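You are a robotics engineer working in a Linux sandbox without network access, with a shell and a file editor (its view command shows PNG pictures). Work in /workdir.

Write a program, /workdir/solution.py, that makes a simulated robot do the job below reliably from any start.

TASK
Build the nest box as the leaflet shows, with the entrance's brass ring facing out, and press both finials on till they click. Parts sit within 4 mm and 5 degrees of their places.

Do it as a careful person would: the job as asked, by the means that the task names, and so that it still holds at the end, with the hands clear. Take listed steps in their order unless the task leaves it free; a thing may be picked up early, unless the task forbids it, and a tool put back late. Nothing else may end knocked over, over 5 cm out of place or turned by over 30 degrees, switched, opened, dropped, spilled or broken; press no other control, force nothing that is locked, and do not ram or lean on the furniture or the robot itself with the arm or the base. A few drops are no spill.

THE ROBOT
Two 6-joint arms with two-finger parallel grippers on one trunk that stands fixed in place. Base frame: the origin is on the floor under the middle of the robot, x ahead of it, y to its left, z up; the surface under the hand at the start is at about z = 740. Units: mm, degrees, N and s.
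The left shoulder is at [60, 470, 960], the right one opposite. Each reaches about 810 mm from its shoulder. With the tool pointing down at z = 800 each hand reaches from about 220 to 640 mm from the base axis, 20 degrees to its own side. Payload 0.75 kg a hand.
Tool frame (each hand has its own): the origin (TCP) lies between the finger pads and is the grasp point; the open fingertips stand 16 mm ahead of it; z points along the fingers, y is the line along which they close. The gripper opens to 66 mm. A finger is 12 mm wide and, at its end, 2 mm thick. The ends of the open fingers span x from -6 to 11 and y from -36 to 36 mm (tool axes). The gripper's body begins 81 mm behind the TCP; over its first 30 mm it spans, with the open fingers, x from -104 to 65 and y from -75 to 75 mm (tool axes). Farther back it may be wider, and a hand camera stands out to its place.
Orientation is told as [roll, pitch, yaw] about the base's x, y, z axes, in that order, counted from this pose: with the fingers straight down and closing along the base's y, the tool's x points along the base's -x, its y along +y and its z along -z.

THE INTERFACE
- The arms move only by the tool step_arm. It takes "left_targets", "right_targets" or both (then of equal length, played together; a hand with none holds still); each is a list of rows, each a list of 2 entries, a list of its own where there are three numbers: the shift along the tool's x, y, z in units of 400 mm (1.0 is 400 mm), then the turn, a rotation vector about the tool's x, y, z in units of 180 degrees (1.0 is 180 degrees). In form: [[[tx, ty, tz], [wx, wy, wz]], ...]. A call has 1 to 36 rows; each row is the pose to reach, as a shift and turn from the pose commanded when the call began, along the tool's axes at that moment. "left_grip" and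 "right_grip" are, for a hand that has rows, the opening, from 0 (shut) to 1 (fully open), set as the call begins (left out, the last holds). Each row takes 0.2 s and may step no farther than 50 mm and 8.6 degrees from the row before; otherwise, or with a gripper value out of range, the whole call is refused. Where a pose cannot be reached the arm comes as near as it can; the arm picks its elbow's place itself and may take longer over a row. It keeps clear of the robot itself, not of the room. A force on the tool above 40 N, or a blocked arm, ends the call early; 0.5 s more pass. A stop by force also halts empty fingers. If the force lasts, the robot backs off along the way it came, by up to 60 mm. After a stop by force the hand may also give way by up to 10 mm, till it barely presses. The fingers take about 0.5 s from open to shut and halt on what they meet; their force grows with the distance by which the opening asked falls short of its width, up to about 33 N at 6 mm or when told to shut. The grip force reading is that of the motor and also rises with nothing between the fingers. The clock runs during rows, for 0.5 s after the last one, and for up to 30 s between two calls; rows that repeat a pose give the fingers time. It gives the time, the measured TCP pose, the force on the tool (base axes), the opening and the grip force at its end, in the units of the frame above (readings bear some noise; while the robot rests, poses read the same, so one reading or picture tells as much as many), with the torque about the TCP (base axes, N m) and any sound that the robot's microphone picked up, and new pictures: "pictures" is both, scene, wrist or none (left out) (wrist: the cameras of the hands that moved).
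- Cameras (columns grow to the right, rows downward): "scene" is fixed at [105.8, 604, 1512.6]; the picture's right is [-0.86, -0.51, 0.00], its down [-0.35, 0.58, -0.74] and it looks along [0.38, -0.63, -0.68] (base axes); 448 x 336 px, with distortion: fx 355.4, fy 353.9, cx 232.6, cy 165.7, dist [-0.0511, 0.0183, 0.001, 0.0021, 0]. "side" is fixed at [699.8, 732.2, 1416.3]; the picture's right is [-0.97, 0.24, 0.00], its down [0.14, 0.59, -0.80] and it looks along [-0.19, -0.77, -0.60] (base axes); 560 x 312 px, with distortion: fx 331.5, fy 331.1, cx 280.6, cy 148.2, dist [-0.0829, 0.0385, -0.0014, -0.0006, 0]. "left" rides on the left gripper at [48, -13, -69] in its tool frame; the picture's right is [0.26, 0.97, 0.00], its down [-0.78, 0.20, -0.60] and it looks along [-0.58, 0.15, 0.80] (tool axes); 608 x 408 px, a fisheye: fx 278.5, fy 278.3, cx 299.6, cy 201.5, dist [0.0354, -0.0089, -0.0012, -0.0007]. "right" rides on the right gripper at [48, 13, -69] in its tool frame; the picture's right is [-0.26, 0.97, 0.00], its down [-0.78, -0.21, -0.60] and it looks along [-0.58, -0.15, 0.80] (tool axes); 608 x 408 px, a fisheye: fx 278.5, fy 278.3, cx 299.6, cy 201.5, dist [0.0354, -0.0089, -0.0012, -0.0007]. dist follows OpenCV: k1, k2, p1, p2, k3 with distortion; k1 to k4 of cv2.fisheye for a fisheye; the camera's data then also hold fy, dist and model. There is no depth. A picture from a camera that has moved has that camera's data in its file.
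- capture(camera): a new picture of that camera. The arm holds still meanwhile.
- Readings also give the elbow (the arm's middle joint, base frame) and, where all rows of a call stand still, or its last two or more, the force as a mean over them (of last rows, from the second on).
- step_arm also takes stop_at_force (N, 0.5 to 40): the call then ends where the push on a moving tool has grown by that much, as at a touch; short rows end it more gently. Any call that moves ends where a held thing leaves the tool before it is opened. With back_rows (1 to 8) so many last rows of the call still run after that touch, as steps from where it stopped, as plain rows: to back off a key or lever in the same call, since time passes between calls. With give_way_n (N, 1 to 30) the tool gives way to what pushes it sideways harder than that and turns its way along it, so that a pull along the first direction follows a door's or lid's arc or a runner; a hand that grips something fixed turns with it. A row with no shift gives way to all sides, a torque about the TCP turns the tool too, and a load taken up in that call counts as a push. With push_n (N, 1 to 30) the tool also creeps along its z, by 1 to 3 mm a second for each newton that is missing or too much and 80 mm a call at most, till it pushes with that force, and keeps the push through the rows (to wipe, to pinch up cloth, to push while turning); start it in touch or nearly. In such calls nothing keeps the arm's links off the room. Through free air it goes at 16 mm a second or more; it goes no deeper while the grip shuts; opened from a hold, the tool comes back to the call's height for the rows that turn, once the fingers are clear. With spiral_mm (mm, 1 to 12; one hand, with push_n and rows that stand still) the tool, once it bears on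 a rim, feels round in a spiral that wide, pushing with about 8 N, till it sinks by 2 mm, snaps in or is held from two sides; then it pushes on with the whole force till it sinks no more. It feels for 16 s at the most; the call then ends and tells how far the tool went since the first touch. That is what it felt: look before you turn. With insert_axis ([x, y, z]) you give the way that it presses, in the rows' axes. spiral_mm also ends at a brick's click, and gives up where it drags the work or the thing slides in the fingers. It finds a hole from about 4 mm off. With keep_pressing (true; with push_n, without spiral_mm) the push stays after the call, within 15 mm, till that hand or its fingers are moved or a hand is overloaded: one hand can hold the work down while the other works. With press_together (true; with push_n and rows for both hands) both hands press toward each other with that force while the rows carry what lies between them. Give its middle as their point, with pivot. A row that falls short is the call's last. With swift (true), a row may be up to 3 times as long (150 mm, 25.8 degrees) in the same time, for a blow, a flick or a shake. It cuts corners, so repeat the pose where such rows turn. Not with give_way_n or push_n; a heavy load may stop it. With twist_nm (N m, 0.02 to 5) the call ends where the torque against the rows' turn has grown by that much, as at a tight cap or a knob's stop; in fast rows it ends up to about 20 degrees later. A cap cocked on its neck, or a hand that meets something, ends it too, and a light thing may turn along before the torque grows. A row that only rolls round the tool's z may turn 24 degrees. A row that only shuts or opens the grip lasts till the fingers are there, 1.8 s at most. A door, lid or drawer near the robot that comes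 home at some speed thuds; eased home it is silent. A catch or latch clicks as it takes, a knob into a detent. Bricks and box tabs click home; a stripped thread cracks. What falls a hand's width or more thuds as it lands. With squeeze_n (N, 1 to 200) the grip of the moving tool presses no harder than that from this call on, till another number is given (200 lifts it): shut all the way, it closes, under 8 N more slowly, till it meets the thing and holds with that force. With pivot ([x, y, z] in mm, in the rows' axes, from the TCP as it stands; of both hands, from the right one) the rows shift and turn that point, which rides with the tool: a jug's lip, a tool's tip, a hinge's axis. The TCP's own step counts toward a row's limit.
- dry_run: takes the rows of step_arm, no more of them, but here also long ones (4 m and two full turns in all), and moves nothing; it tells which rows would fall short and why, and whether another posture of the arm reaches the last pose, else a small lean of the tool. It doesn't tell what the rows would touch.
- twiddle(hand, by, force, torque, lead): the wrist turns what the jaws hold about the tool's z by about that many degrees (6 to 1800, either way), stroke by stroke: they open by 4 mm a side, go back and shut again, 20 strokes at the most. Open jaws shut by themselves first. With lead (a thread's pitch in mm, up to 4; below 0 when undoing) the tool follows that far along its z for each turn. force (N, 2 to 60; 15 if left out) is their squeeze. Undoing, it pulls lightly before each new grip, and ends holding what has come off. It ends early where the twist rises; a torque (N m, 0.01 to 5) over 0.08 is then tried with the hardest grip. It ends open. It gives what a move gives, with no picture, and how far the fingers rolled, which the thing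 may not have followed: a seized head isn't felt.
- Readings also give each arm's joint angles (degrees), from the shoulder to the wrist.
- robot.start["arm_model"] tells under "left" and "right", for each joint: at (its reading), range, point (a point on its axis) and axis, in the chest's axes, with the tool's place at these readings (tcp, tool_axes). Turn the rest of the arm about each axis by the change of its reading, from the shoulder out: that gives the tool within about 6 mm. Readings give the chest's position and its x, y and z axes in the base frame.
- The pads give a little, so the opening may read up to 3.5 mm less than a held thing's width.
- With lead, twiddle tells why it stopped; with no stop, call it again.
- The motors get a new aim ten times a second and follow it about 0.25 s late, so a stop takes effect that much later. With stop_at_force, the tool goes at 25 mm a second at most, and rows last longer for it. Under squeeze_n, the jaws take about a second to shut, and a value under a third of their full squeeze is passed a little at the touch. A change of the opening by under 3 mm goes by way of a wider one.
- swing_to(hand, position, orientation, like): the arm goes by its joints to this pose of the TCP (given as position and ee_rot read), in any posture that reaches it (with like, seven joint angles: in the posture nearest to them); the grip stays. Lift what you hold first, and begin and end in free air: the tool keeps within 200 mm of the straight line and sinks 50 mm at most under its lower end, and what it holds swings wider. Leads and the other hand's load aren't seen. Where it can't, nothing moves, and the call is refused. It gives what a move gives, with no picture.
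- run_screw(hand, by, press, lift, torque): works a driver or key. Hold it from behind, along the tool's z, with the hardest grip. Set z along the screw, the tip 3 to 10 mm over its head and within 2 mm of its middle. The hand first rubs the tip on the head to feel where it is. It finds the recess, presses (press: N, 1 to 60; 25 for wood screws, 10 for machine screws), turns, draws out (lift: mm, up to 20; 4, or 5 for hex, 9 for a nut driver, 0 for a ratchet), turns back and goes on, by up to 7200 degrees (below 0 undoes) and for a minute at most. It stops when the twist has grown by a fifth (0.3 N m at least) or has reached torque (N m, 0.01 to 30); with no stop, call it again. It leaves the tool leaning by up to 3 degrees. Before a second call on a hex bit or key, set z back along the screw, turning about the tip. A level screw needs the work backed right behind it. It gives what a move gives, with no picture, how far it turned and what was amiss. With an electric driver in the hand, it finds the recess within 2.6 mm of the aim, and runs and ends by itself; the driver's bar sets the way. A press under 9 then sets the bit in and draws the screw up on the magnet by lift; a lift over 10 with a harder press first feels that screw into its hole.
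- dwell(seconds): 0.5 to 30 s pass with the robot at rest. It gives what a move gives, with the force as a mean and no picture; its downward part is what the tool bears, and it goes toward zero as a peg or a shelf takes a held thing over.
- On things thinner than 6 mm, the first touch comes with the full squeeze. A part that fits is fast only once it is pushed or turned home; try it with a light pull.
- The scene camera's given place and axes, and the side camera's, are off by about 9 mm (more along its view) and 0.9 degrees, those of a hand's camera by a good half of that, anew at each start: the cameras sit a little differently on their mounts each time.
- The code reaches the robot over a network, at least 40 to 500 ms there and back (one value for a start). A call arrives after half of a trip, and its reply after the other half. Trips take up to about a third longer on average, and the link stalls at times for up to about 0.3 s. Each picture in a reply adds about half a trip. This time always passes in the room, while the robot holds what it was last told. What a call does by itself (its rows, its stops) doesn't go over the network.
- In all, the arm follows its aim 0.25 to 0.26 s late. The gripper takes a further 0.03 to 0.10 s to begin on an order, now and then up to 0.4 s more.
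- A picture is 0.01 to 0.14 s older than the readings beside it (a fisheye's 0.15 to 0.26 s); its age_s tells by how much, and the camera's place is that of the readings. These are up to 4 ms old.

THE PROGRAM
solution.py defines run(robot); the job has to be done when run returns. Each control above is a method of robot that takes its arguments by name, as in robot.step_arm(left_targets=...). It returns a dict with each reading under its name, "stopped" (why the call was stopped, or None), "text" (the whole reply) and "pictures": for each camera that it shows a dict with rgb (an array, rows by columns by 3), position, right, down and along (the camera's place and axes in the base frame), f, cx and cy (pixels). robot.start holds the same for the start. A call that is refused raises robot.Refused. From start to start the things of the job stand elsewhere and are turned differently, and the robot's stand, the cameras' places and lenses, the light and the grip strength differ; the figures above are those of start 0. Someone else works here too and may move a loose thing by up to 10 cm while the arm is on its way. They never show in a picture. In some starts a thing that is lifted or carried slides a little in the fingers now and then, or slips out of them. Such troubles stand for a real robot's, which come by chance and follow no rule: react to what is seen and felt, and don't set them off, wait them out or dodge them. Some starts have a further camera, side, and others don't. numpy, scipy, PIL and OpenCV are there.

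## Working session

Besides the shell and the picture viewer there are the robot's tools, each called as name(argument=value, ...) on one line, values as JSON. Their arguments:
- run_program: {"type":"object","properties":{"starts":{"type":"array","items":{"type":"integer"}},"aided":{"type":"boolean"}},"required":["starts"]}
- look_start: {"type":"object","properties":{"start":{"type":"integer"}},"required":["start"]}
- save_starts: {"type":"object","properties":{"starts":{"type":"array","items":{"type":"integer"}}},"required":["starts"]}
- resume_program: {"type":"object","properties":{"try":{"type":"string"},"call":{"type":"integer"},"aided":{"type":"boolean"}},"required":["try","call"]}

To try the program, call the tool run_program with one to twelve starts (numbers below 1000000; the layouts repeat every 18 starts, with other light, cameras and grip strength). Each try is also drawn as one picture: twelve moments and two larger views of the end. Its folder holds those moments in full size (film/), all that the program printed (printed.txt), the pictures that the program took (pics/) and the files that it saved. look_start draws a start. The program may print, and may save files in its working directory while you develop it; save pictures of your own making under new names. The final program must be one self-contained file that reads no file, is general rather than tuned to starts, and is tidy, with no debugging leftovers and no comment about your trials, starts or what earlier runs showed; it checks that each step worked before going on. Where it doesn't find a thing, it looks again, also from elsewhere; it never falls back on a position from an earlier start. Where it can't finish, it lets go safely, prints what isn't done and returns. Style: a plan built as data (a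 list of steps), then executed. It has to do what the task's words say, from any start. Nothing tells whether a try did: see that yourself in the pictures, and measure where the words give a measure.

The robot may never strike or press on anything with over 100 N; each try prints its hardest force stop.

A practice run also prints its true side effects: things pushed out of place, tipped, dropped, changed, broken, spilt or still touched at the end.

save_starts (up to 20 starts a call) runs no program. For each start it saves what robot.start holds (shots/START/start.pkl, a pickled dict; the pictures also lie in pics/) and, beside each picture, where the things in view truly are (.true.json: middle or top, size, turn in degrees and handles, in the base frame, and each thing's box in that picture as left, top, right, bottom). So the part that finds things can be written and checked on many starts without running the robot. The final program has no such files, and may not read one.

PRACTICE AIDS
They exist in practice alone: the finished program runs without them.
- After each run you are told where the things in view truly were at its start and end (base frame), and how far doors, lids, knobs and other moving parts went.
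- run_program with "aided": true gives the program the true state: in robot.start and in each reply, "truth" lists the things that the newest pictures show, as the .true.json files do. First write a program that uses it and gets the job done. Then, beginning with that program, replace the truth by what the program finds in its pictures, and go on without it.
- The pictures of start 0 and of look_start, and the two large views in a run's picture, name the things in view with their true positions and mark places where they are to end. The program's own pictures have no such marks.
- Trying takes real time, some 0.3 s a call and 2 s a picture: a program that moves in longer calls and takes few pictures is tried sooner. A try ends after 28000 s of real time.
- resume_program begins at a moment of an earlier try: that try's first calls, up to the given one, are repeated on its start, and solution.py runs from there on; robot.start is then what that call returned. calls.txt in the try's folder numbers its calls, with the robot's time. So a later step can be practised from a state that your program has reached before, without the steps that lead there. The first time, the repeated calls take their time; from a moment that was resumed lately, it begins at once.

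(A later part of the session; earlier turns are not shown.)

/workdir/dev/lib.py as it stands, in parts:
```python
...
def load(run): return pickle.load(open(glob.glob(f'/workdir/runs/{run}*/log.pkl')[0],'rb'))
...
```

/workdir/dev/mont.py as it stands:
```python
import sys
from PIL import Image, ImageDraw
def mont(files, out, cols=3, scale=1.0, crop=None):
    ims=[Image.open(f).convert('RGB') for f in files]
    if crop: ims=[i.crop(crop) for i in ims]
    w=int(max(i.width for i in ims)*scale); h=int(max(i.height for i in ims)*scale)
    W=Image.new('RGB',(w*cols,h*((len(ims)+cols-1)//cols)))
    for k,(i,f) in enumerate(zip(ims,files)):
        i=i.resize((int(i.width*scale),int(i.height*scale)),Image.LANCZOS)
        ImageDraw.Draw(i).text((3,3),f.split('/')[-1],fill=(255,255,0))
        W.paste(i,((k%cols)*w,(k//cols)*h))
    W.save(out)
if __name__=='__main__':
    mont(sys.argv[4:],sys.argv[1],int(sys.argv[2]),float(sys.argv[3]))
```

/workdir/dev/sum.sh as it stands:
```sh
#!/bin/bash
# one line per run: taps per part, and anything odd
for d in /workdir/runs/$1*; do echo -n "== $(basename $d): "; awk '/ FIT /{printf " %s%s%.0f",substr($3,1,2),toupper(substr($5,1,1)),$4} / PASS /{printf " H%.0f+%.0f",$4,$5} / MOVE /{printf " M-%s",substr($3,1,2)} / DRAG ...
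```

run_program(starts=[45,50,60,61,62,63,65,66,69,71], aided=true)

```text
start 45: the program ran to its end; ended at 1245 s after 379 calls; force stops 0; side effects: nb wall1 on the floor; picture: runs/019_start45/film.png
truly, at the start (base frame, mm): mortised floor board middle [534.0, -32.0, 749.0], turned 105.0 degrees; grooved post middle [427.0, 115.0, 828.0], turned -90.0 degrees; grooved post middle [493.0, 115.0, 828.0], turned 90.0 degrees; grooved post middle [558.0, 115.0, 828.0], turned 0.0 degrees; grooved post middle [622.0, 115.0, 828.0], turned -90.0 degrees; entrance wall middle [510.0, 205.0, 817.0], turned 0.0 degrees; plain wall middle [510.0, 255.0, 817.0], turned 0.0 degrees; plain wall middle [510.0, 305.0, 817.0], turned 0.0 degrees; plain wall middle [510.0, 355.0, 817.0], turned 0.0 degrees; walnut perch middle [393.0, 16.0, 746.0], turned -70.0 degrees; pine gable middle [543.0, -232.0, 791.0], turned -107.0 degrees; pine gable middle [644.0, -247.0, 791.0], turned -106.0 degrees; teal roof board middle [540.0, -385.0, 803.0], turned -3.0 degrees; teal roof board middle [540.0, -435.0, 803.0], turned -3.0 degrees; white ridge bar middle [438.0, -243.0, 751.0], turned -96.0 degrees; red finial middle [352.0, -211.0, 756.0], turned 58.0 degrees
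truly, at the end (base frame, mm): mortised floor board middle [382.0, -15.0, 749.0], turned 84.0 degrees; grooved post middle [431.0, -77.0, 826.0], turned 84.0 degrees; grooved post middle [444.0, 34.0, 826.0], turned 174.0 degrees; grooved post middle [320.0, -65.0, 826.0], turned -6.0 degrees; grooved post middle [332.0, 46.0, 826.0], turned -96.0 degrees; entrance wall middle [452.0, 427.0, 4.0], turned -146.0 degrees; plain wall middle [375.0, -71.0, 827.0], turned 174.0 degrees; plain wall middle [438.0, -22.0, 827.0], turned -96.0 degrees; plain wall middle [387.0, 41.0, 827.0], turned -6.0 degrees; walnut perch middle [356.0, 207.0, 746.0], turned -70.0 degrees; pine gable middle [543.0, -232.0, 791.0], turned -107.0 degrees; pine gable middle [644.0, -247.0, 791.0], turned -106.0 degrees; teal roof board middle [540.0, -385.0, 803.0], turned -3.0 degrees; teal roof board middle [540.0, -435.0, 803.0], turned -3.0 degrees; white ridge bar middle [438.0, -243.0, 751.0], turned -96.0 degrees; red finial middle [352.0, -211.0, 756.0], turned 58.0 degrees
Stopped: could not make out the entrance at its place
Not done: fit the entrance wall; fit the perch; fit the back gable; fit the front gable; fit the left roof board; fit the right roof board; fit the ridge bar; fit the back finial; fit the front finial; take the hands clear
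real 2801 cpu 341

start 50: the program ran to its end; ended at 1286 s after 511 calls; force stops 0; side effects: none; picture: runs/019_start50/film.png
truly, at the start (base frame, mm): mortised floor board middle [553.0, 80.0, 749.0], turned -3.0 degrees; grooved post middle [377.0, 215.0, 828.0], turned -90.0 degrees; grooved post middle [443.0, 215.0, 828.0], turned 90.0 degrees; grooved post middle [508.0, 215.0, 828.0], turned 0.0 degrees; grooved post middle [572.0, 215.0, 828.0], turned -90.0 degrees; entrance wall middle [460.0, 305.0, 817.0], turned 0.0 degrees; plain wall middle [460.0, 355.0, 817.0], turned 0.0 degrees; plain wall middle [460.0, 405.0, 817.0], turned 0.0 degrees; plain wall middle [460.0, 455.0, 817.0], turned 0.0 degrees; walnut perch middle [358.0, -61.0, 746.0], turned -83.0 degrees; pine gable middle [519.0, -173.0, 791.0], turned -95.0 degrees; pine gable middle [660.0, -109.0, 791.0], turned -127.0 degrees; teal roof board middle [490.0, -285.0, 803.0], turned -3.0 degrees; teal roof board middle [490.0, -335.0, 803.0], turned -3.0 degrees; white ridge bar middle [423.0, -129.0, 751.0], turned 91.0 degrees; red finial middle [285.0, 108.0, 756.0], turned 80.0 degrees
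truly, at the end (base frame, mm): mortised floor board middle [372.0, 47.0, 749.0], turned -5.0 degrees; grooved post middle [423.0, -13.0, 826.0], turned 85.0 degrees; grooved post middle [433.0, 98.0, 826.0], turned 175.0 degrees; grooved post middle [312.0, -4.0, 826.0], turned -5.0 degrees; grooved post middle [321.0, 108.0, 826.0], turned -95.0 degrees; entrance wall middle [317.0, 52.0, 827.0], turned -95.0 degrees; plain wall middle [377.0, 103.0, 827.0], turned -5.0 degrees; plain wall middle [428.0, 43.0, 827.0], turned 85.0 degrees; plain wall middle [368.0, -8.0, 827.0], turned 175.0 degrees; walnut perch middle [303.0, 53.0, 817.0], turned -93.0 degrees; pine gable middle [316.0, 52.0, 950.0], turned -95.0 degrees; pine gable middle [428.0, 43.0, 949.0], turned -95.0 degrees; teal roof board middle [367.0, -10.0, 933.0], turned 85.0 degrees; teal roof board middle [377.0, 105.0, 933.0], turned 85.0 degrees; white ridge bar middle [372.0, 48.0, 980.0], turned 175.0 degrees; red finial middle [428.0, 43.0, 1008.0], turned -97.0 degrees
The nest box is built.
real 3025 cpu 302

start 60: the program ran to its end; ended at 1491 s after 560 calls; force stops 0; side effects: none; picture: runs/019_start60/film.png
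truly, at the start (base frame, mm): mortised floor board middle [485.0, 88.0, 749.0], turned 101.0 degrees; grooved post middle [377.0, 215.0, 828.0], turned -90.0 degrees; grooved post middle [443.0, 215.0, 828.0], turned 90.0 degrees; grooved post middle [508.0, 215.0, 828.0], turned 0.0 degrees; grooved post middle [572.0, 215.0, 828.0], turned -90.0 degrees; entrance wall middle [460.0, 305.0, 817.0], turned 0.0 degrees; plain wall middle [460.0, 355.0, 817.0], turned 0.0 degrees; plain wall middle [460.0, 405.0, 817.0], turned 0.0 degrees; plain wall middle [460.0, 455.0, 817.0], turned 0.0 degrees; walnut perch middle [286.0, 72.0, 746.0], turned -72.0 degrees; pine gable middle [494.0, -159.0, 791.0], turned -102.0 degrees; pine gable middle [553.0, -139.0, 791.0], turned -86.0 degrees; teal roof board middle [490.0, -285.0, 803.0], turned -3.0 degrees; teal roof board middle [490.0, -335.0, 803.0], turned -3.0 degrees; white ridge bar middle [403.0, -124.0, 751.0], turned 72.0 degrees; red finial middle [557.0, -37.0, 756.0], turned -89.0 degrees
truly, at the end (base frame, mm): mortised floor board middle [368.0, 49.0, 749.0], turned 86.0 degrees; grooved post middle [420.0, -11.0, 826.0], turned 86.0 degrees; grooved post middle [428.0, 101.0, 826.0], turned 176.0 degrees; grooved post middle [308.0, -2.0, 826.0], turned -4.0 degrees; grooved post middle [316.0, 109.0, 826.0], turned -94.0 degrees; entrance wall middle [312.0, 54.0, 827.0], turned -94.0 degrees; plain wall middle [372.0, 105.0, 827.0], turned 175.0 degrees; plain wall middle [423.0, 46.0, 827.0], turned 86.0 degrees; plain wall middle [364.0, -7.0, 827.0], turned 175.0 degrees; walnut perch middle [299.0, 55.0, 817.0], turned -93.0 degrees; pine gable middle [312.0, 54.0, 950.0], turned -94.0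 degrees; pine gable middle [424.0, 45.0, 950.0], turned -94.0 degrees; teal roof board middle [363.0, -8.0, 933.0], turned 86.0 degrees; teal roof board middle [373.0, 107.0, 933.0], turned 86.0 degrees; white ridge bar middle [368.0, 49.0, 980.0], turned -5.0 degrees; red finial middle [312.0, 54.0, 1008.0], turned -87.0 degrees
The nest box is built.
real 3346 cpu 338

start 61: the program ran to its end; ended at 1535 s after 562 calls; force stops 0; side effects: none; picture: runs/019_start61/film.png
truly, at the start (base frame, mm): mortised floor board middle [534.0, 71.0, 749.0], turned -100.0 degrees; grooved post middle [377.0, 215.0, 828.0], turned -90.0 degrees; grooved post middle [442.0, 215.0, 828.0], turned 90.0 degrees; grooved post middle [507.0, 215.0, 828.0], turned 0.0 degrees; grooved post middle [572.0, 215.0, 828.0], turned -90.0 degrees; entrance wall middle [460.0, 305.0, 817.0], turned 0.0 degrees; plain wall middle [460.0, 355.0, 817.0], turned 0.0 degrees; plain wall middle [460.0, 405.0, 817.0], turned 0.0 degrees; plain wall middle [460.0, 455.0, 817.0], turned 0.0 degrees; walnut perch middle [281.0, -9.0, 746.0], turned -88.0 degrees; pine gable middle [391.0, -23.0, 791.0], turned -105.0 degrees; pine gable middle [544.0, -152.0, 791.0], turned -116.0 degrees; teal roof board middle [490.0, -285.0, 803.0], turned -3.0 degrees; teal roof board middle [490.0, -335.0, 803.0], turned -3.0 degrees; white ridge bar middle [653.0, -135.0, 751.0], turned 76.0 degrees; red finial middle [386.0, 150.0, 756.0], turned 45.0 degrees
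truly, at the end (base frame, mm): mortised floor board middle [366.0, 48.0, 749.0], turned -95.0 degrees; grooved post middle [417.0, -12.0, 826.0], turned 85.0 degrees; grooved post middle [426.0, 100.0, 826.0], turned 175.0 degrees; grooved post middle [306.0, -3.0, 826.0], turned -5.0 degrees; grooved post middle [315.0, 108.0, 826.0], turned -95.0 degrees; entrance wall middle [310.0, 52.0, 828.0], turned -95.0 degrees; plain wall middle [370.0, 104.0, 827.0], turned -5.0 degrees; plain wall middle [422.0, 44.0, 827.0], turned 85.0 degrees; plain wall middle [362.0, -8.0, 827.0], turned 175.0 degrees; walnut perch middle [296.0, 53.0, 817.0], turned -93.0 degrees; pine gable middle [422.0, 43.0, 950.0], turned -95.0 degrees; pine gable middle [310.0, 53.0, 950.0], turned -95.0 degrees; teal roof board middle [371.0, 106.0, 933.0], turned 85.0 degrees; teal roof board middle [361.0, -9.0, 933.0], turned 85.0 degrees; white ridge bar middle [366.0, 49.0, 980.0], turned 175.0 degrees; red finial middle [422.0, 43.0, 1008.0], turned -101.0 degrees
The nest box is built.
real 3511 cpu 338

start 62: the program ran to its end; ended at 1491 s after 582 calls; force stops 0; side effects: none; picture: runs/019_start62/film.png
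truly, at the start (base frame, mm): mortised floor board middle [567.0, 66.0, 749.0], turned -13.0 degrees; grooved post middle [427.0, 215.0, 828.0], turned -90.0 degrees; grooved post middle [493.0, 215.0, 828.0], turned 90.0 degrees; grooved post middle [558.0, 215.0, 828.0], turned 0.0 degrees; grooved post middle [622.0, 215.0, 828.0], turned -90.0 degrees; entrance wall middle [510.0, 305.0, 817.0], turned 0.0 degrees; plain wall middle [510.0, 355.0, 817.0], turned 0.0 degrees; plain wall middle [510.0, 405.0, 817.0], turned 0.0 degrees; plain wall middle [510.0, 455.0, 817.0], turned 0.0 degrees; walnut perch middle [390.0, -21.0, 746.0], turned -84.0 degrees; pine gable middle [553.0, -167.0, 791.0], turned -87.0 degrees; pine gable middle [610.0, -124.0, 791.0], turned -90.0 degrees; teal roof board middle [540.0, -285.0, 803.0], turned -3.0 degrees; teal roof board middle [540.0, -335.0, 803.0], turned -3.0 degrees; white ridge bar middle [418.0, -217.0, 751.0], turned -177.0 degrees; red finial middle [438.0, 74.0, 756.0], turned 27.0 degrees
truly, at the end (base frame, mm): mortised floor board middle [382.0, 47.0, 749.0], turned -6.0 degrees; grooved post middle [432.0, -15.0, 826.0], turned 84.0 degrees; grooved post middle [444.0, 97.0, 826.0], turned 174.0 degrees; grooved post middle [320.0, -2.0, 826.0], turned -6.0 degrees; grooved post middle [333.0, 109.0, 826.0], turned -96.0 degrees; entrance wall middle [327.0, 54.0, 827.0], turned -96.0 degrees; plain wall middle [438.0, 42.0, 827.0], turned -96.0 degrees; plain wall middle [388.0, 103.0, 827.0], turned -6.0 degrees; plain wall middle [376.0, -8.0, 827.0], turned 174.0 degrees; walnut perch middle [313.0, 55.0, 817.0], turned -95.0 degrees; pine gable middle [437.0, 41.0, 950.0], turned 84.0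 degrees; pine gable middle [326.0, 53.0, 950.0], turned -96.0 degrees; teal roof board middle [376.0, -10.0, 933.0], turned 84.0 degrees; teal roof board middle [388.0, 105.0, 933.0], turned 84.0 degrees; white ridge bar middle [382.0, 47.0, 980.0], turned -6.0 degrees; red finial middle [327.0, 53.0, 1008.0], turned -127.0 degrees
The nest box is built.
real 3521 cpu 372

start 63: the program ran to its end; ended at 1340 s after 530 calls; force stops 0; side effects: none; picture: runs/019_start63/film.png
truly, at the start (base frame, mm): mortised floor board middle [534.0, -32.0, 749.0], turned 105.0 degrees; grooved post middle [427.0, 115.0, 828.0], turned -90.0 degrees; grooved post middle [493.0, 115.0, 828.0], turned 90.0 degrees; grooved post middle [558.0, 115.0, 828.0], turned 0.0 degrees; grooved post middle [622.0, 115.0, 828.0], turned -90.0 degrees; entrance wall middle [510.0, 205.0, 817.0], turned 0.0 degrees; plain wall middle [510.0, 255.0, 817.0], turned 0.0 degrees; plain wall middle [510.0, 305.0, 817.0], turned 0.0 degrees; plain wall middle [510.0, 355.0, 817.0], turned 0.0 degrees; walnut perch middle [393.0, 16.0, 746.0], turned -70.0 degrees; pine gable middle [543.0, -232.0, 791.0], turned -107.0 degrees; pine gable middle [644.0, -247.0, 791.0], turned -106.0 degrees; teal roof board middle [540.0, -385.0, 803.0], turned -3.0 degrees; teal roof board middle [540.0, -435.0, 803.0], turned -3.0 degrees; white ridge bar middle [438.0, -243.0, 751.0], turned -96.0 degrees; red finial middle [352.0, -211.0, 756.0], turned 58.0 degrees
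truly, at the end (base frame, mm): mortised floor board middle [384.0, -12.0, 749.0], turned 84.0 degrees; grooved post middle [434.0, -73.0, 826.0], turned 84.0 degrees; grooved post middle [445.0, 38.0, 826.0], turned 175.0 degrees; grooved post middle [322.0, -63.0, 826.0], turned -6.0 degrees; grooved post middle [333.0, 49.0, 826.0], turned -95.0 degrees; entrance wall middle [328.0, -6.0, 827.0], turned -96.0 degrees; plain wall middle [379.0, -68.0, 827.0], turned 174.0 degrees; plain wall middle [439.0, -17.0, 827.0], turned -96.0 degrees; plain wall middle [389.0, 44.0, 827.0], turned -6.0 degrees; walnut perch middle [315.0, -5.0, 817.0], turned -94.0 degrees; pine gable middle [439.0, -18.0, 950.0], turned -95.0 degrees; pine gable middle [328.0, -6.0, 950.0], turned 84.0 degrees; teal roof board middle [389.0, 46.0, 933.0], turned 84.0 degrees; teal roof board middle [378.0, -70.0, 933.0], turned 84.0 degrees; white ridge bar middle [384.0, -12.0, 980.0], turned 175.0 degrees; red finial middle [439.0, -18.0, 1008.0], turned -41.0 degrees
The nest box is built.
real 3071 cpu 327

start 65: the program ran to its end; ended at 1369 s after 498 calls; force stops 0; side effects: none; picture: runs/019_start65/film.png
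truly, at the start (base frame, mm): mortised floor board middle [458.0, 52.0, 749.0], turned 100.0 degrees; grooved post middle [377.0, 215.0, 828.0], turned -90.0 degrees; grooved post middle [442.0, 215.0, 828.0], turned 90.0 degrees; grooved post middle [507.0, 215.0, 828.0], turned 0.0 degrees; grooved post middle [572.0, 215.0, 828.0], turned -90.0 degrees; entrance wall middle [460.0, 305.0, 817.0], turned 0.0 degrees; plain wall middle [460.0, 355.0, 817.0], turned 0.0 degrees; plain wall middle [460.0, 405.0, 817.0], turned 0.0 degrees; plain wall middle [460.0, 455.0, 817.0], turned 0.0 degrees; walnut perch middle [355.0, -78.0, 746.0], turned -66.0 degrees; pine gable middle [443.0, -138.0, 791.0], turned -92.0 degrees; pine gable middle [589.0, -121.0, 791.0], turned -86.0 degrees; teal roof board middle [490.0, -285.0, 803.0], turned -3.0 degrees; teal roof board middle [490.0, -335.0, 803.0], turned -3.0 degrees; white ridge bar middle [325.0, -284.0, 751.0], turned 113.0 degrees; red finial middle [278.0, -35.0, 756.0], turned 121.0 degrees
truly, at the end (base frame, mm): mortised floor board middle [370.0, 46.0, 749.0], turned 86.0 degrees; grooved post middle [422.0, -15.0, 826.0], turned 86.0 degrees; grooved post middle [430.0, 98.0, 826.0], turned 176.0 degrees; grooved post middle [310.0, -6.0, 826.0], turned -4.0 degrees; grooved post middle [318.0, 106.0, 826.0], turned -94.0 degrees; entrance wall middle [314.0, 50.0, 827.0], turned -94.0 degrees; plain wall middle [374.0, 102.0, 827.0], turned 176.0 degrees; plain wall middle [426.0, 42.0, 827.0], turned 86.0 degrees; plain wall middle [366.0, -10.0, 827.0], turned 176.0 degrees; walnut perch middle [301.0, 51.0, 817.0], turned -93.0 degrees; pine gable middle [426.0, 41.0, 950.0], turned -94.0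 degrees; pine gable middle [313.0, 50.0, 950.0], turned 86.0 degrees; teal roof board middle [365.0, -12.0, 933.0], turned 86.0 degrees; teal roof board middle [374.0, 103.0, 933.0], turned 86.0 degrees; white ridge bar middle [370.0, 46.0, 980.0], turned -4.0 degrees; red finial middle [426.0, 41.0, 1008.0], turned -174.0 degrees
The nest box is built.
real 3182 cpu 295

start 66: the program ran to its end; ended at 1584 s after 590 calls; force stops 0; side effects: none; picture: runs/019_start66/film.png
truly, at the start (base frame, mm): mortised floor board middle [464.0, 25.0, 749.0], turned -91.0 degrees; grooved post middle [377.0, 215.0, 828.0], turned -90.0 degrees; grooved post middle [442.0, 215.0, 828.0], turned 90.0 degrees; grooved post middle [507.0, 215.0, 828.0], turned 0.0 degrees; grooved post middle [572.0, 215.0, 828.0], turned -90.0 degrees; entrance wall middle [460.0, 305.0, 817.0], turned 0.0 degrees; plain wall middle [460.0, 355.0, 817.0], turned 0.0 degrees; plain wall middle [460.0, 405.0, 817.0], turned 0.0 degrees; plain wall middle [460.0, 455.0, 817.0], turned 0.0 degrees; walnut perch middle [348.0, 159.0, 746.0], turned -88.0 degrees; pine gable middle [474.0, -156.0, 791.0], turned -87.0 degrees; pine gable middle [593.0, -117.0, 791.0], turned -90.0 degrees; teal roof board middle [490.0, -285.0, 803.0], turned -3.0 degrees; teal roof board middle [490.0, -335.0, 803.0], turned -3.0 degrees; white ridge bar middle [390.0, -165.0, 751.0], turned -90.0 degrees; red finial middle [281.0, -227.0, 756.0], turned -46.0 degrees
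truly, at the end (base frame, mm): mortised floor board middle [376.0, 49.0, 749.0], turned -94.0 degrees; grooved post middle [428.0, -11.0, 826.0], turned 86.0 degrees; grooved post middle [436.0, 102.0, 826.0], turned 176.0 degrees; grooved post middle [317.0, -3.0, 826.0], turned -4.0 degrees; grooved post middle [324.0, 109.0, 826.0], turned -94.0 degrees; entrance wall middle [321.0, 54.0, 827.0], turned -94.0 degrees; plain wall middle [380.0, 105.0, 827.0], turned 176.0 degrees; plain wall middle [432.0, 46.0, 827.0], turned 86.0 degrees; plain wall middle [373.0, -7.0, 827.0], turned 176.0 degrees; walnut perch middle [306.0, 55.0, 817.0], turned -93.0 degrees; pine gable middle [432.0, 45.0, 950.0], turned -94.0 degrees; pine gable middle [320.0, 53.0, 950.0], turned -94.0 degrees; teal roof board middle [380.0, 107.0, 933.0], turned 86.0 degrees; teal roof board middle [372.0, -8.0, 933.0], turned 86.0 degrees; white ridge bar middle [377.0, 50.0, 980.0], turned -4.0 degrees; red finial middle [320.0, 53.0, 1008.0], turned -132.0 degrees
The nest box is built.
real 3732 cpu 404

start 69: the program ran to its end; ended at 1219 s after 511 calls; force stops 0; side effects: none; picture: runs/019_start69/film.png
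truly, at the start (base frame, mm): mortised floor board middle [452.0, 37.0, 749.0], turned 178.0 degrees; grooved post middle [377.0, 215.0, 828.0], turned -90.0 degrees; grooved post middle [443.0, 215.0, 828.0], turned 90.0 degrees; grooved post middle [508.0, 215.0, 828.0], turned 0.0 degrees; grooved post middle [572.0, 215.0, 828.0], turned -90.0 degrees; entrance wall middle [460.0, 305.0, 817.0], turned 0.0 degrees; plain wall middle [460.0, 355.0, 817.0], turned 0.0 degrees; plain wall middle [460.0, 405.0, 817.0], turned 0.0 degrees; plain wall middle [460.0, 455.0, 817.0], turned 0.0 degrees; walnut perch middle [308.0, 53.0, 746.0], turned -101.0 degrees; pine gable middle [477.0, -158.0, 791.0], turned -84.0 degrees; pine gable middle [579.0, -58.0, 791.0], turned -86.0 degrees; teal roof board middle [490.0, -285.0, 803.0], turned -3.0 degrees; teal roof board middle [490.0, -335.0, 803.0], turned -3.0 degrees; white ridge bar middle [400.0, -158.0, 751.0], turned -76.0 degrees; red finial middle [294.0, -40.0, 756.0], turned -112.0 degrees
truly, at the end (base frame, mm): mortised floor board middle [368.0, 52.0, 749.0], turned 177.0 degrees; grooved post middle [422.0, -7.0, 826.0], turned 87.0 degrees; grooved post middle [427.0, 105.0, 826.0], turned 177.0 degrees; grooved post middle [310.0, -1.0, 826.0], turned -3.0 degrees; grooved post middle [315.0, 111.0, 826.0], turned -93.0 degrees; entrance wall middle [313.0, 55.0, 827.0], turned -93.0 degrees; plain wall middle [372.0, 108.0, 827.0], turned 177.0 degrees; plain wall middle [424.0, 50.0, 827.0], turned 87.0 degrees; plain wall middle [366.0, -4.0, 827.0], turned 177.0 degrees; walnut perch middle [299.0, 56.0, 817.0], turned -92.0 degrees; pine gable middle [424.0, 49.0, 950.0], turned -93.0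 degrees; pine gable middle [312.0, 55.0, 950.0], turned -93.0 degrees; teal roof board middle [371.0, 110.0, 933.0], turned 87.0 degrees; teal roof board middle [366.0, -6.0, 933.0], turned 87.0 degrees; white ridge bar middle [368.0, 52.0, 980.0], turned -3.0 degrees; red finial middle [424.0, 49.0, 1008.0], turned 154.0 degrees
The nest box is built.
real 3008 cpu 316

start 71: the program ran to its end; ended at 1660 s after 633 calls; force stops 0; side effects: none; picture: runs/019_start71/film.png
truly, at the start (base frame, mm): mortised floor board middle [489.0, 0.0, 749.0], turned 180.0 degrees; grooved post middle [427.0, 165.0, 828.0], turned -90.0 degrees; grooved post middle [493.0, 165.0, 828.0], turned 90.0 degrees; grooved post middle [558.0, 165.0, 828.0], turned 0.0 degrees; grooved post middle [622.0, 165.0, 828.0], turned -90.0 degrees; entrance wall middle [510.0, 255.0, 817.0], turned 0.0 degrees; plain wall middle [510.0, 305.0, 817.0], turned 0.0 degrees; plain wall middle [510.0, 355.0, 817.0], turned 0.0 degrees; plain wall middle [510.0, 405.0, 817.0], turned 0.0 degrees; walnut perch middle [367.0, -20.0, 746.0], turned -94.0 degrees; pine gable middle [547.0, -221.0, 791.0], turned -69.0 degrees; pine gable middle [633.0, -212.0, 791.0], turned -95.0 degrees; teal roof board middle [540.0, -335.0, 803.0], turned -3.0 degrees; teal roof board middle [540.0, -385.0, 803.0], turned -3.0 degrees; white ridge bar middle [448.0, -187.0, 751.0], turned -84.0 degrees; red finial middle [328.0, -153.0, 756.0], turned 143.0 degrees
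truly, at the end (base frame, mm): mortised floor board middle [382.0, 37.0, 749.0], turned 174.0 degrees; grooved post middle [444.0, 87.0, 826.0], turned 174.0 degrees; grooved post middle [432.0, -25.0, 826.0], turned 84.0 degrees; grooved post middle [321.0, -13.0, 826.0], turned -96.0 degrees; grooved post middle [332.0, 98.0, 826.0], turned -96.0 degrees; entrance wall middle [510.0, 254.0, 817.0], turned 0.0 degrees; plain wall middle [377.0, -19.0, 827.0], turned -5.0 degrees; plain wall middle [389.0, 92.0, 827.0], turned -6.0 degrees; plain wall middle [438.0, 30.0, 827.0], turned 84.0 degrees; walnut perch middle [367.0, -237.0, 746.0], turned -130.0 degrees; pine gable middle [547.0, -221.0, 791.0], turned -69.0 degrees; pine gable middle [633.0, -212.0, 791.0], turned -95.0 degrees; teal roof board middle [540.0, -335.0, 803.0], turned -3.0 degrees; teal roof board middle [540.0, -385.0, 803.0], turned -3.0 degrees; white ridge bar middle [448.0, -187.0, 751.0], turned -84.0 degrees; red finial middle [328.0, -153.0, 756.0], turned 143.0 degrees
Stopped: the entrance would not go into its place
Not done: fit the entrance wall; fit the perch; fit the back gable; fit the front gable; fit the left roof board; fit the right roof board; fit the ridge bar; fit the back finial; fit the front finial; take the hands clear
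real 4009 cpu 387
```

```bash
cd /workdir; dev/sum.sh 019 | cut -c1-900; grep -h votes runs/019*/notes.txt | cut -c1-250
```

```text
== 019_start45:  M-fi M-pe D H4+8 poL1 poL2 poL3 H4+5 waL11 waL1 enL1. <298 TROUBLE could not make out the entrance at its place> <311 TROUBLE could not make out the entrance at its place> <321 TROUBLE could not make out the entrance at its place> <333 TROUBLE could not make out the entrance at its place> <345 TROUBLE could not make out the entrance at its place> <357 TROUBLE could not make out the entrance at its place> <    raise Trouble('could not make out the %s at its place' % self.part.kind)> <<run_path>.Trouble: could not make out the entrance at its place> <377   ! None {'heard': 'thud'}> | call 379 t 1244.8
== 019_start50:  M-ri M-fi M-pe D poL1 poL0. poL0 poL0 waL4? waL2[253 0.84 4.16 -1.52] waL0 enL0 peR2 <319   ! None {'right hand out of reach, approached as far as the arm can': "row 12 (row 12> <319 TROUBLE the right arm was stopped on its way> gaR5 gaR6 roR0 H1+2 riL1 fiL1* fiR1* | call 511 t 1286.0
== 019_start60:  M-ri M-fi M-pe D poL1 poL0 poL0 poL1 waL5 waL2.. waL0 enL0 peL0 gaR3. gaR1. roR0 H1+2 H8+2 <467   ! stopped in row 13 (right hand): the held thing left the tool; the commanded pose i> <467 TROUBLE the ridge left the fingers> H2+2 fiL1* fiR2* | call 560 t 1490.5
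== 019_start61:  M-ga M-fi M-fi M-pe D poL1 poL0 poL0 poL1 waL5 waL2 waL0[273 0.78 4.09 -2.93] enL0 peR3 gaR2 gaR1 roR0 H1+2 H13+1 <437 TROUBLE things are not where they were> H13+2 <459 TROUBLE things are not where they were> H13+2.[514 0.46 1.64 -4.51] fiL1* fiL0* | call 562 t 1534.5
== 019_start62:  M-fi M-fi M-pe D poL2. poL0 poL0... poL1 waL6 waL5 waL0 enL0 peR3 <339   ! None {'right hand out of reach, approached as far as the arm can': "row 13 (row 13> <339 TROUBLE the right arm was stopped on its way> M-ga gaR2 M-ga gaR1 roR1 H1+2 H4+2 fiL1* fiL0* | call 582 t 1490.6
== 019_start63:  M-fi M-pe D H4+8 poL1 poL2 poL3 H4+5 waL11[236 0.91 1.45 -2.43] waL1 enL1.. peL1 gaR2 M-ga gaR0 roR0 H1+2 riR4 fiR2* fiR1* | call 530 t 1339.7
== 019_start65:  M-fi M-pe D poL1. poL0 poL0 poL1 waL6 waL2 waL0 enL0 peR2 gaR2 M-ga gaR1 roR0 H1+2 H2+2 fiL1* fiR1* | call 498 t 1369.2
== 019_start66:  M-fi <23 TROUBLE things are not where they were> <28 reloc finial> M-fi M-pe D poL1. poL0. poL0. poL1 waL6 waL2?[272 0.73 4.07 -0.15] waL0 enL0 peL0 M-ga gaR3 M-ga gaR1 roR1 H1+2[502 0.84 3.46 -0.34] H3+2 fiL1* fiR1* | call 590 t 1583.9
== 019_start69:  M-fi M-pe D poL1 poL0 poL0 poL1 waL5 waL2 waL0 enL0 peL0 M-ga gaR2 M-ga gaR1 roR0 H1+2 H2+3[463 0.59 0.57 -2.8] fiR2* fiR1* | call 511 t 1219.2
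== 019_start71:  M-pe D poL2 poL0 poL1 poL2 waL8 waL7 waL0 enL0...... <283 TROUBLE the entrance would not go into its place>...... <330 TROUBLE the entrance would not go into its place>.[354 0.87 3.79 -0.17] enL1 <366   ! None {'right hand out of reach, approached as far as the arm can': 'row 11 (row 11>...... <414 TROUBLE the entrance would not go into its place>...... <462 TROUBLE the entrance would not go into its place>...... <510 TROUBLE the entrance would not go into its place>.. enL1...... <599 TROUBLE the entrance would not go into its place> <    raise Trouble('the %s would not go into its place' % self.place.kind)> <<run_path>.Trouble: the entrance would not go into its place>.. | call 633 t 1660.1
21 votes [-129.6 -245.7 -116.1    0. ] [ -60.1    0.   -84.9 -145. ] [  0.  -33.8 -96.5 -62.7] [ -97.1 -201.7 -104.6    0. ] [44.  -3.5] [-12.6 -17.6] [-13.7  -4.7] [-4.  0.]
21 votes [ -32.8    0.   -70.3 -103.1] [-163.5  -88.5    0.   -75. ] [-124.3 -250.7 -126.4    0. ] [-104.2    0.  -162.3 -266.5] [0.  2.7] [ 0.  -2.2] [ 0.  -0.4] [ 0.  73.1]
21 votes [ -43.3    0.   -78.2 -121.5] [-123.  -61.    0.  -62.] [-110.  -231.3 -121.3    0. ] [ -68.3    0.  -142.3 -210.6] [63.6 -4.9] [-5.1  0. ] [-1.9  0. ] [-0.6  0. ]
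21 votes [ -40.8    0.   -75.7 -116.6] [-190.5 -120.9    0.   -69.6] [-134.3 -273.8 -139.5    0. ] [ -83.4    0.  -165.2 -248.5] [0. 7.] [ 0.  -2.5] [ 0.  -2.4] [ 0.  74.7]
21 votes [ -34.1    0.   -80.7 -114.8] [-137.8  -95.6    0.   -42.3] [ -86.9 -136.8  -49.9    0. ] [-119.     0.  -134.6 -253.5] [0.  9.6] [ 0. -7.] [ 0.  -8.5] [-1.2 65.5]
21 votes [-108.8    0.  -139.7 -248.5] [-101.1  -42.8    0.   -58.3] [-60.3 -97.6 -37.2   0. ] [-132.7    0.  -150.6 -283.3] [62.2 -2.4] [-16.6 -15.6] [-9.7 -8.6] [-9.  0.]
21 votes [-154.5 -228.5  -74.     0. ] [-128.2    0.  -128.1 -256.3] [   0.   -55.6 -122.5  -66.9] [ -62.8 -105.4  -42.7    0. ] [0.  1.5] [ 0.  -1.9] [ 0.  -3.6] [ 0.  69.4]
21 votes [-114.9 -150.7  -35.8    0. ] [-112.1    0.   -96.7 -208.8] [   0.   -64.4 -138.9  -74.5] [-54.5 -94.4 -40.    0. ] [35.3 -4.9] [-7.2  0. ] [-1.6  0. ] [0. 0.]
21 votes [-126.5 -187.8  -61.3    0. ] [-114.     0.  -129.5 -243.5] [   0.   -64.9 -145.   -80.1] [-67.1 -91.3 -24.2   0. ] [0.  6.2] [ 0. -1.] [  0. -10.] [ 0.  39.3]
21 votes [-196.3 -355.2 -158.9    0. ] [ -71.6    0.   -90.  -161.6] [ -1.7   0.  -84.7 -86.4] [-129.9 -189.4  -59.4    0. ] [ 0.  -5.1] [  0.  -10.7] [ -0.6 -15.7] [-11.4  67. ]
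```

```bash
cd /workdir; awk '/FIT entrance/{p=1} p' runs/019_start45/notes.txt | cut -c1-220 | head -90
```

```text
262 FIT entrance 0.8 left [516.  205.6 817.4] z [ 0.4  0.  -0.9] [ -6.    0.  116.1]
265   sighted 0.99 280 [-0. -0. -0.  0. -0.  0.]
267   at grip 2.57 1.92
268   at grip 2.23 -1.68
269   at grip 1.81 0.24
270   at grip 1.81 -0.79
272   width 5.1 33.1
274   held 0.95 [ 0.9 -0.1 -0.3 -0.4  0.2 -0.4] 5.1
278   held 0.89 [ 1.2 -0.2 -0.4 -0.9  0.3 -0.4] 5.1
281   watched 0.76 0.85 [ -6.4  10.1 118.9  15.1   0.8   0.1] [ 0.2  0.8 -0.6]
282   hover (2.32, -5.36)
283   hover (0.87, -4.23)
284   felt [ -1.3   0.1 125.9  -0.4   0.4  -0.2]
285   held 0.73 [-14.7  -0.1  59.8  -2.9   2.7  -1.2] 5.0
286    poor entrance:50/278
286   watched 0.5 0.87 [17.3 -3.6 91.4 -2.2 -2.3  0.2] 
288   watched 0.56 0.95 [-0.1  2.7 99.4 -0.7  1.6  4.6] [-0.1  0.9 -0.5]
288   tap [-0.1  2.7 99.4 -0.7  1.6  4.6] beside
290   held 0.94 [-19.8   2.   63.4  -6.7   3.5  -2.6] 5.0
293    poor entrance:38/273
293   watched 0.38 0.94 [  0.1   2.4 147.9  16.    0.2  -0.2] 
295    poor entrance:33/246
295   watched 0.33 0.94 [ -0.2   1.8 144.7  15.8   0.4  -0.3] [-0.6  0.6 -0.5]
298    poor entrance:8/265
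298   watched 0.08 0.93 [ -0.5   1.5 141.9  15.7   0.6  -0.3] [ 0.8  0.2 -0.6]
298 TROUBLE could not make out the entrance at its place
300    poor post:0/155 post:24/29
300   held 0.88 [-21.3   1.5  66.2  -6.5   3.6  -2.1] 5.0
303    poor post:7/151 finial:0/39
303   held 0.75 [-21.8   1.5  67.2  -6.6   3.6  -2. ] 5.0
306    poor entrance:18/350
306   watched 0.18 0.91 [  0.7   6.3 149.6  16.4  -0.2  -0.1] [ 0.7  0.5 -0.5]
309    poor entrance:29/112
309   watched 0.29 0.91 [  0.5   5.7 146.   16.2   0.1  -0.2] [ 0.2  0.8 -0.6]
311    poor entrance:19/274
311   watched 0.19 0.86 [  0.6   5.9 145.3  16.2   0.1  -0.2] [ 0.5  0.8 -0.3]
311 TROUBLE could not make out the entrance at its place
314   held 0.61 [-21.9   1.6  67.7  -6.7   3.6  -1.9] 5.0
317    poor entrance:28/164
317   watched 0.28 0.97 [-1.7 -1.8 25.7  0.1  0.2 -0.3] [ 0.   0.9 -0.4]
319    poor entrance:39/219
319   watched 0.39 0.89 [-2.8 -1.3 24.2  0.3  0.3 -0.3] [ 0.3  0.7 -0.6]
321    poor entrance:44/213
321   watched 0.44 0.91 [-3.5 -1.3 22.6  0.3  0.4 -0.4] [ 0.7  0.5 -0.5]
321 TROUBLE could not make out the entrance at its place
323   held 0.85 [-25.3   1.7  66.4  -6.6   0.1  -1.9] 5.0
326   held 0.74 [-25.6   1.7  67.4  -6.6   0.1  -1.8] 5.0
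329    poor entrance:43/215
329   watched 0.43 0.95 [ 1.1 -0.6 27.  -0.   0.   0.1] [ 0.3  0.7 -0.6]
331    poor entrance:44/166
331   watched 0.44 0.98 [ 0.5 -0.3 25.6  0.1  0.1  0.1] [ 0.   0.9 -0.4]
333    poor entrance:44/204
333   watched 0.44 0.92 [ 0.   0.1 23.8  0.2  0.2  0. ] [ 0.7  0.5 -0.5]
333 TROUBLE could not make out the entrance at its place
335   held 0.95 [-42.2   2.2  66.8  -6.8  -9.8  -1.2] 5.0
338   held 0.99 [-44.4   2.5  68.1  -6.8 -10.5  -1.2] 5.0
341    poor entrance:35/204
341   watched 0.35 0.97 [ 0.8 -1.2 26.1  0.   0.1  0.1] [-0.1  0.8 -0.5]
343    poor entrance:27/216
343   watched 0.27 0.91 [ 0.2 -1.1 24.6  0.1  0.2  0.1] [ 0.3  0.7 -0.6]
345    poor entrance:20/210
345   watched 0.2 0.93 [-0.3 -0.8 23.7  0.2  0.3  0. ] [ 0.7  0.5 -0.5]
345 TROUBLE could not make out the entrance at its place
347   held 0.99 [-47.4   2.6  68.2  -6.7 -10.6  -1.3] 5.0
350   held 0.99 [-47.4   2.8  70.3  -6.7  -9.2  -1.3] 5.0
353    poor entrance:23/217
353   watched 0.23 0.9 [ 1.7 -1.1 27.1  0.2 -0.3 -0.3] [ 0.3  0.7 -0.6]
355    poor entrance:21/166
355   watched 0.21 0.98 [ 0.8 -0.8 25.8  0.3 -0.1 -0.3] [-0.   0.9 -0.4]
357    poor entrance:18/210
357   watched 0.18 0.96 [ 0.3 -0.5 24.2  0.4 -0.  -0.4] [ 0.7  0.5 -0.5]
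357 TROUBLE could not make out the entrance at its place
357 GIVE UP Traceback (most recent call last):
  File "solution.py", line 2442, in run
    carry_out(builder, *step)
    ~~~~~~~~~^^^^^^^^^^^^^^^^
  File "solution.py", line 2429, in carry_out
    builder.recover()
    ~~~~~~~~~~~~~~~^^
  File "solution.py", line 2342, in recover
    self.put_back(arm)
    ~~~~~~~~~~~~~^^^^^
  File "solution.py", line 2314, in put_back
    return Fitting(self, arm, holder, Berth(part.kind, holder, local), np.eye(4)).run()
           ~~~~~~~~~~~~~~~~~~~~~~~~~~~~~~~~~~~~~~~~~~~~~~~~~~~~~~~~~~~~~~~~~~~~~~~~~~^^
  File "solution.py", line 2247, in run
    self.insert()
    ~~~~~~~~~~~^^
  File "solution.py", line 2222, in insert
    self.hover(attempt % 2 == 0)
```

```bash
cd /workdir/runs/019_start45; python ../../dev/mont.py /workdir/v/m.png 3 0.72 o0278.jpg o0281.jpg o0285.jpg o0286.jpg o0288.jpg o0290.jpg o0293.jpg o0295.jpg o0298.jpg; python - <<'E'
import pickle
L=pickle.load(open('log.pkl','rb'))
for i in range(274,300):
    r=L[i][2]
    t=[(x['centre'],x.get('yaw'),{k:v for k,v in x.items() if k not in('name','centre','yaw','size','box','handles')}) for x in r.get('truth',[]) if 'entr' in x['name']]
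    print(i,L[i][0],r.get('time'),r.get('left_position'),r.get('left_ee_rot'),r.get('left_force'),t)
E
```

```text
274 capture None None None None [([509.0, 205.0, 856.0], 0.0, {'tilt': 0, 'foot_top_z': [786.0, 925.0]})]
275 step_arm 850.1 [503.7, 205.9, 904.9] [-2.2, 24.0, 177.3] [1.0, -0.1, -8.4] [([509.0, 204.0, 859.0], 0.0, {'tilt': 1, 'foot_top_z': [789.0, 929.0]})]
276 step_arm 858.5 [416.9, 83.8, 1074.7] [7.1, -23.5, -47.4] [-0.5, 0.9, -10.1] [([440.0, 63.0, 1040.0], 132.0, {'tilt': 49, 'foot_top_z': [958.0, 1121.0]})]
277 step_arm 866.6 [297.1, 3.2, 1051.6] [-19.1, 20.4, 73.6] [9.5, -19.4, 5.4] [([307.0, -8.0, 1008.0], -97.0, {'tilt': 16, 'foot_top_z': [940.0, 1077.0]})]
278 capture None None None None [([307.0, -8.0, 1008.0], -97.0, {'tilt': 16, 'foot_top_z': [940.0, 1077.0]})]
279 step_arm 870.2 [301.7, 3.8, 1015.3] [-18.5, 20.8, 75.1] [2.3, -2.8, 6.9] [([311.0, -7.0, 972.0], -96.0, {'tilt': 16, 'foot_top_z': [903.0, 1040.0]})]
280 step_arm 877.6 [301.1, 4.0, 1012.8] [-18.3, 20.6, 75.1] [0.0, 0.6, 3.8] [([311.0, -6.0, 969.0], -96.0, {'tilt': 15, 'foot_top_z': [900.0, 1037.0]})]
281 capture None None None None [([311.0, -6.0, 969.0], -96.0, {'tilt': 15, 'foot_top_z': [900.0, 1037.0]})]
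282 step_arm 883.0 [292.3, 1.3, 1039.2] [-19.9, 20.9, 74.2] [2.1, -3.1, 7.8] [([303.0, -10.0, 996.0], -96.0, {'tilt': 17, 'foot_top_z': [928.0, 1064.0]})]
283 step_arm 885.4 [291.3, 0.9, 1038.5] [-19.2, 21.0, 74.5] [1.9, -3.2, 6.9] [([301.0, -10.0, 995.0], -96.0, {'tilt': 16, 'foot_top_z': [926.0, 1063.0]})]
284 step_arm 890.1 [327.8, -2.7, 1025.0] [-1.6, 22.4, 81.1] [-13.8, 18.3, -7.9] [([325.0, -12.0, 979.0], -96.0, {'tilt': 1, 'foot_top_z': [910.0, 1049.0]})]
285 capture None None None None [([325.0, -12.0, 979.0], -96.0, {'tilt': 1, 'foot_top_z': [910.0, 1049.0]})]
286 capture None None None None [([326.0, -12.0, 980.0], -96.0, {'tilt': 1, 'foot_top_z': [910.0, 1050.0]})]
287 step_arm 904.6 [328.6, -3.5, 1025.2] [-1.6, 22.4, 81.1] [-4.7, 7.2, -2.9] [([326.0, -13.0, 980.0], -96.0, {'tilt': 1, 'foot_top_z': [910.0, 1050.0]})]
288 capture None None None None [([326.0, -13.0, 980.0], -96.0, {'tilt': 1, 'foot_top_z': [910.0, 1050.0]})]
289 step_arm 910.7 [331.4, -1.8, 1070.3] [-1.5, 22.4, 81.3] [-15.0, 20.7, -11.8] [([328.0, -12.0, 1025.0], -96.0, {'tilt': 1, 'foot_top_z': [955.0, 1095.0]})]
290 capture None None None None [([328.0, -11.0, 1025.0], -96.0, {'tilt': 1, 'foot_top_z': [955.0, 1095.0]})]
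291 step_arm 916.3 [277.5, 10.4, 1093.5] [-25.4, 17.0, 73.7] [8.0, -19.9, 7.9] [([291.0, 1.0, 1051.0], -95.0, {'tilt': 22, 'foot_top_z': [982.0, 1119.0]})]
292 step_arm 918.5 [276.5, 8.9, 1079.0] [-24.9, 16.7, 73.7] [1.7, -2.8, 6.5] [([290.0, 0.0, 1036.0], -95.0, {'tilt': 22, 'foot_top_z': [967.0, 1105.0]})]
293 capture None None None None [([290.0, 0.0, 1036.0], -95.0, {'tilt': 22, 'foot_top_z': [967.0, 1105.0]})]
294 step_arm 927.0 [276.4, 8.8, 1076.0] [-24.7, 16.5, 73.7] [0.0, 1.6, 2.3] [([289.0, 0.0, 1033.0], -95.0, {'tilt': 21, 'foot_top_z': [964.0, 1102.0]})]
295 capture None None None None [([289.0, 0.0, 1033.0], -95.0, {'tilt': 21, 'foot_top_z': [964.0, 1102.0]})]
296 step_arm 939.3 [276.1, 8.3, 1074.1] [-24.6, 16.3, 73.7] [-0.7, 3.2, 1.0] [([289.0, 0.0, 1031.0], -95.0, {'tilt': 21, 'foot_top_z': [962.0, 1100.0]})]
297 step_arm 946.4 [276.1, 8.5, 1073.3] [-24.6, 16.3, 73.8] [0.1, 0.9, 0.2] [([289.0, 0.0, 1030.0], -95.0, {'tilt': 21, 'foot_top_z': [961.0, 1100.0]})]
298 capture None None None None [([289.0, 0.0, 1030.0], -95.0, {'tilt': 21, 'foot_top_z': [961.0, 1100.0]})]
299 step_arm 952.3 [276.0, 9.4, 1079.5] [-24.3, 15.8, 74.1] [-5.4, 16.9, -9.6] [([289.0, 1.0, 1036.0], -95.0, {'tilt': 21, 'foot_top_z': [966.0, 1106.0]})]
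```

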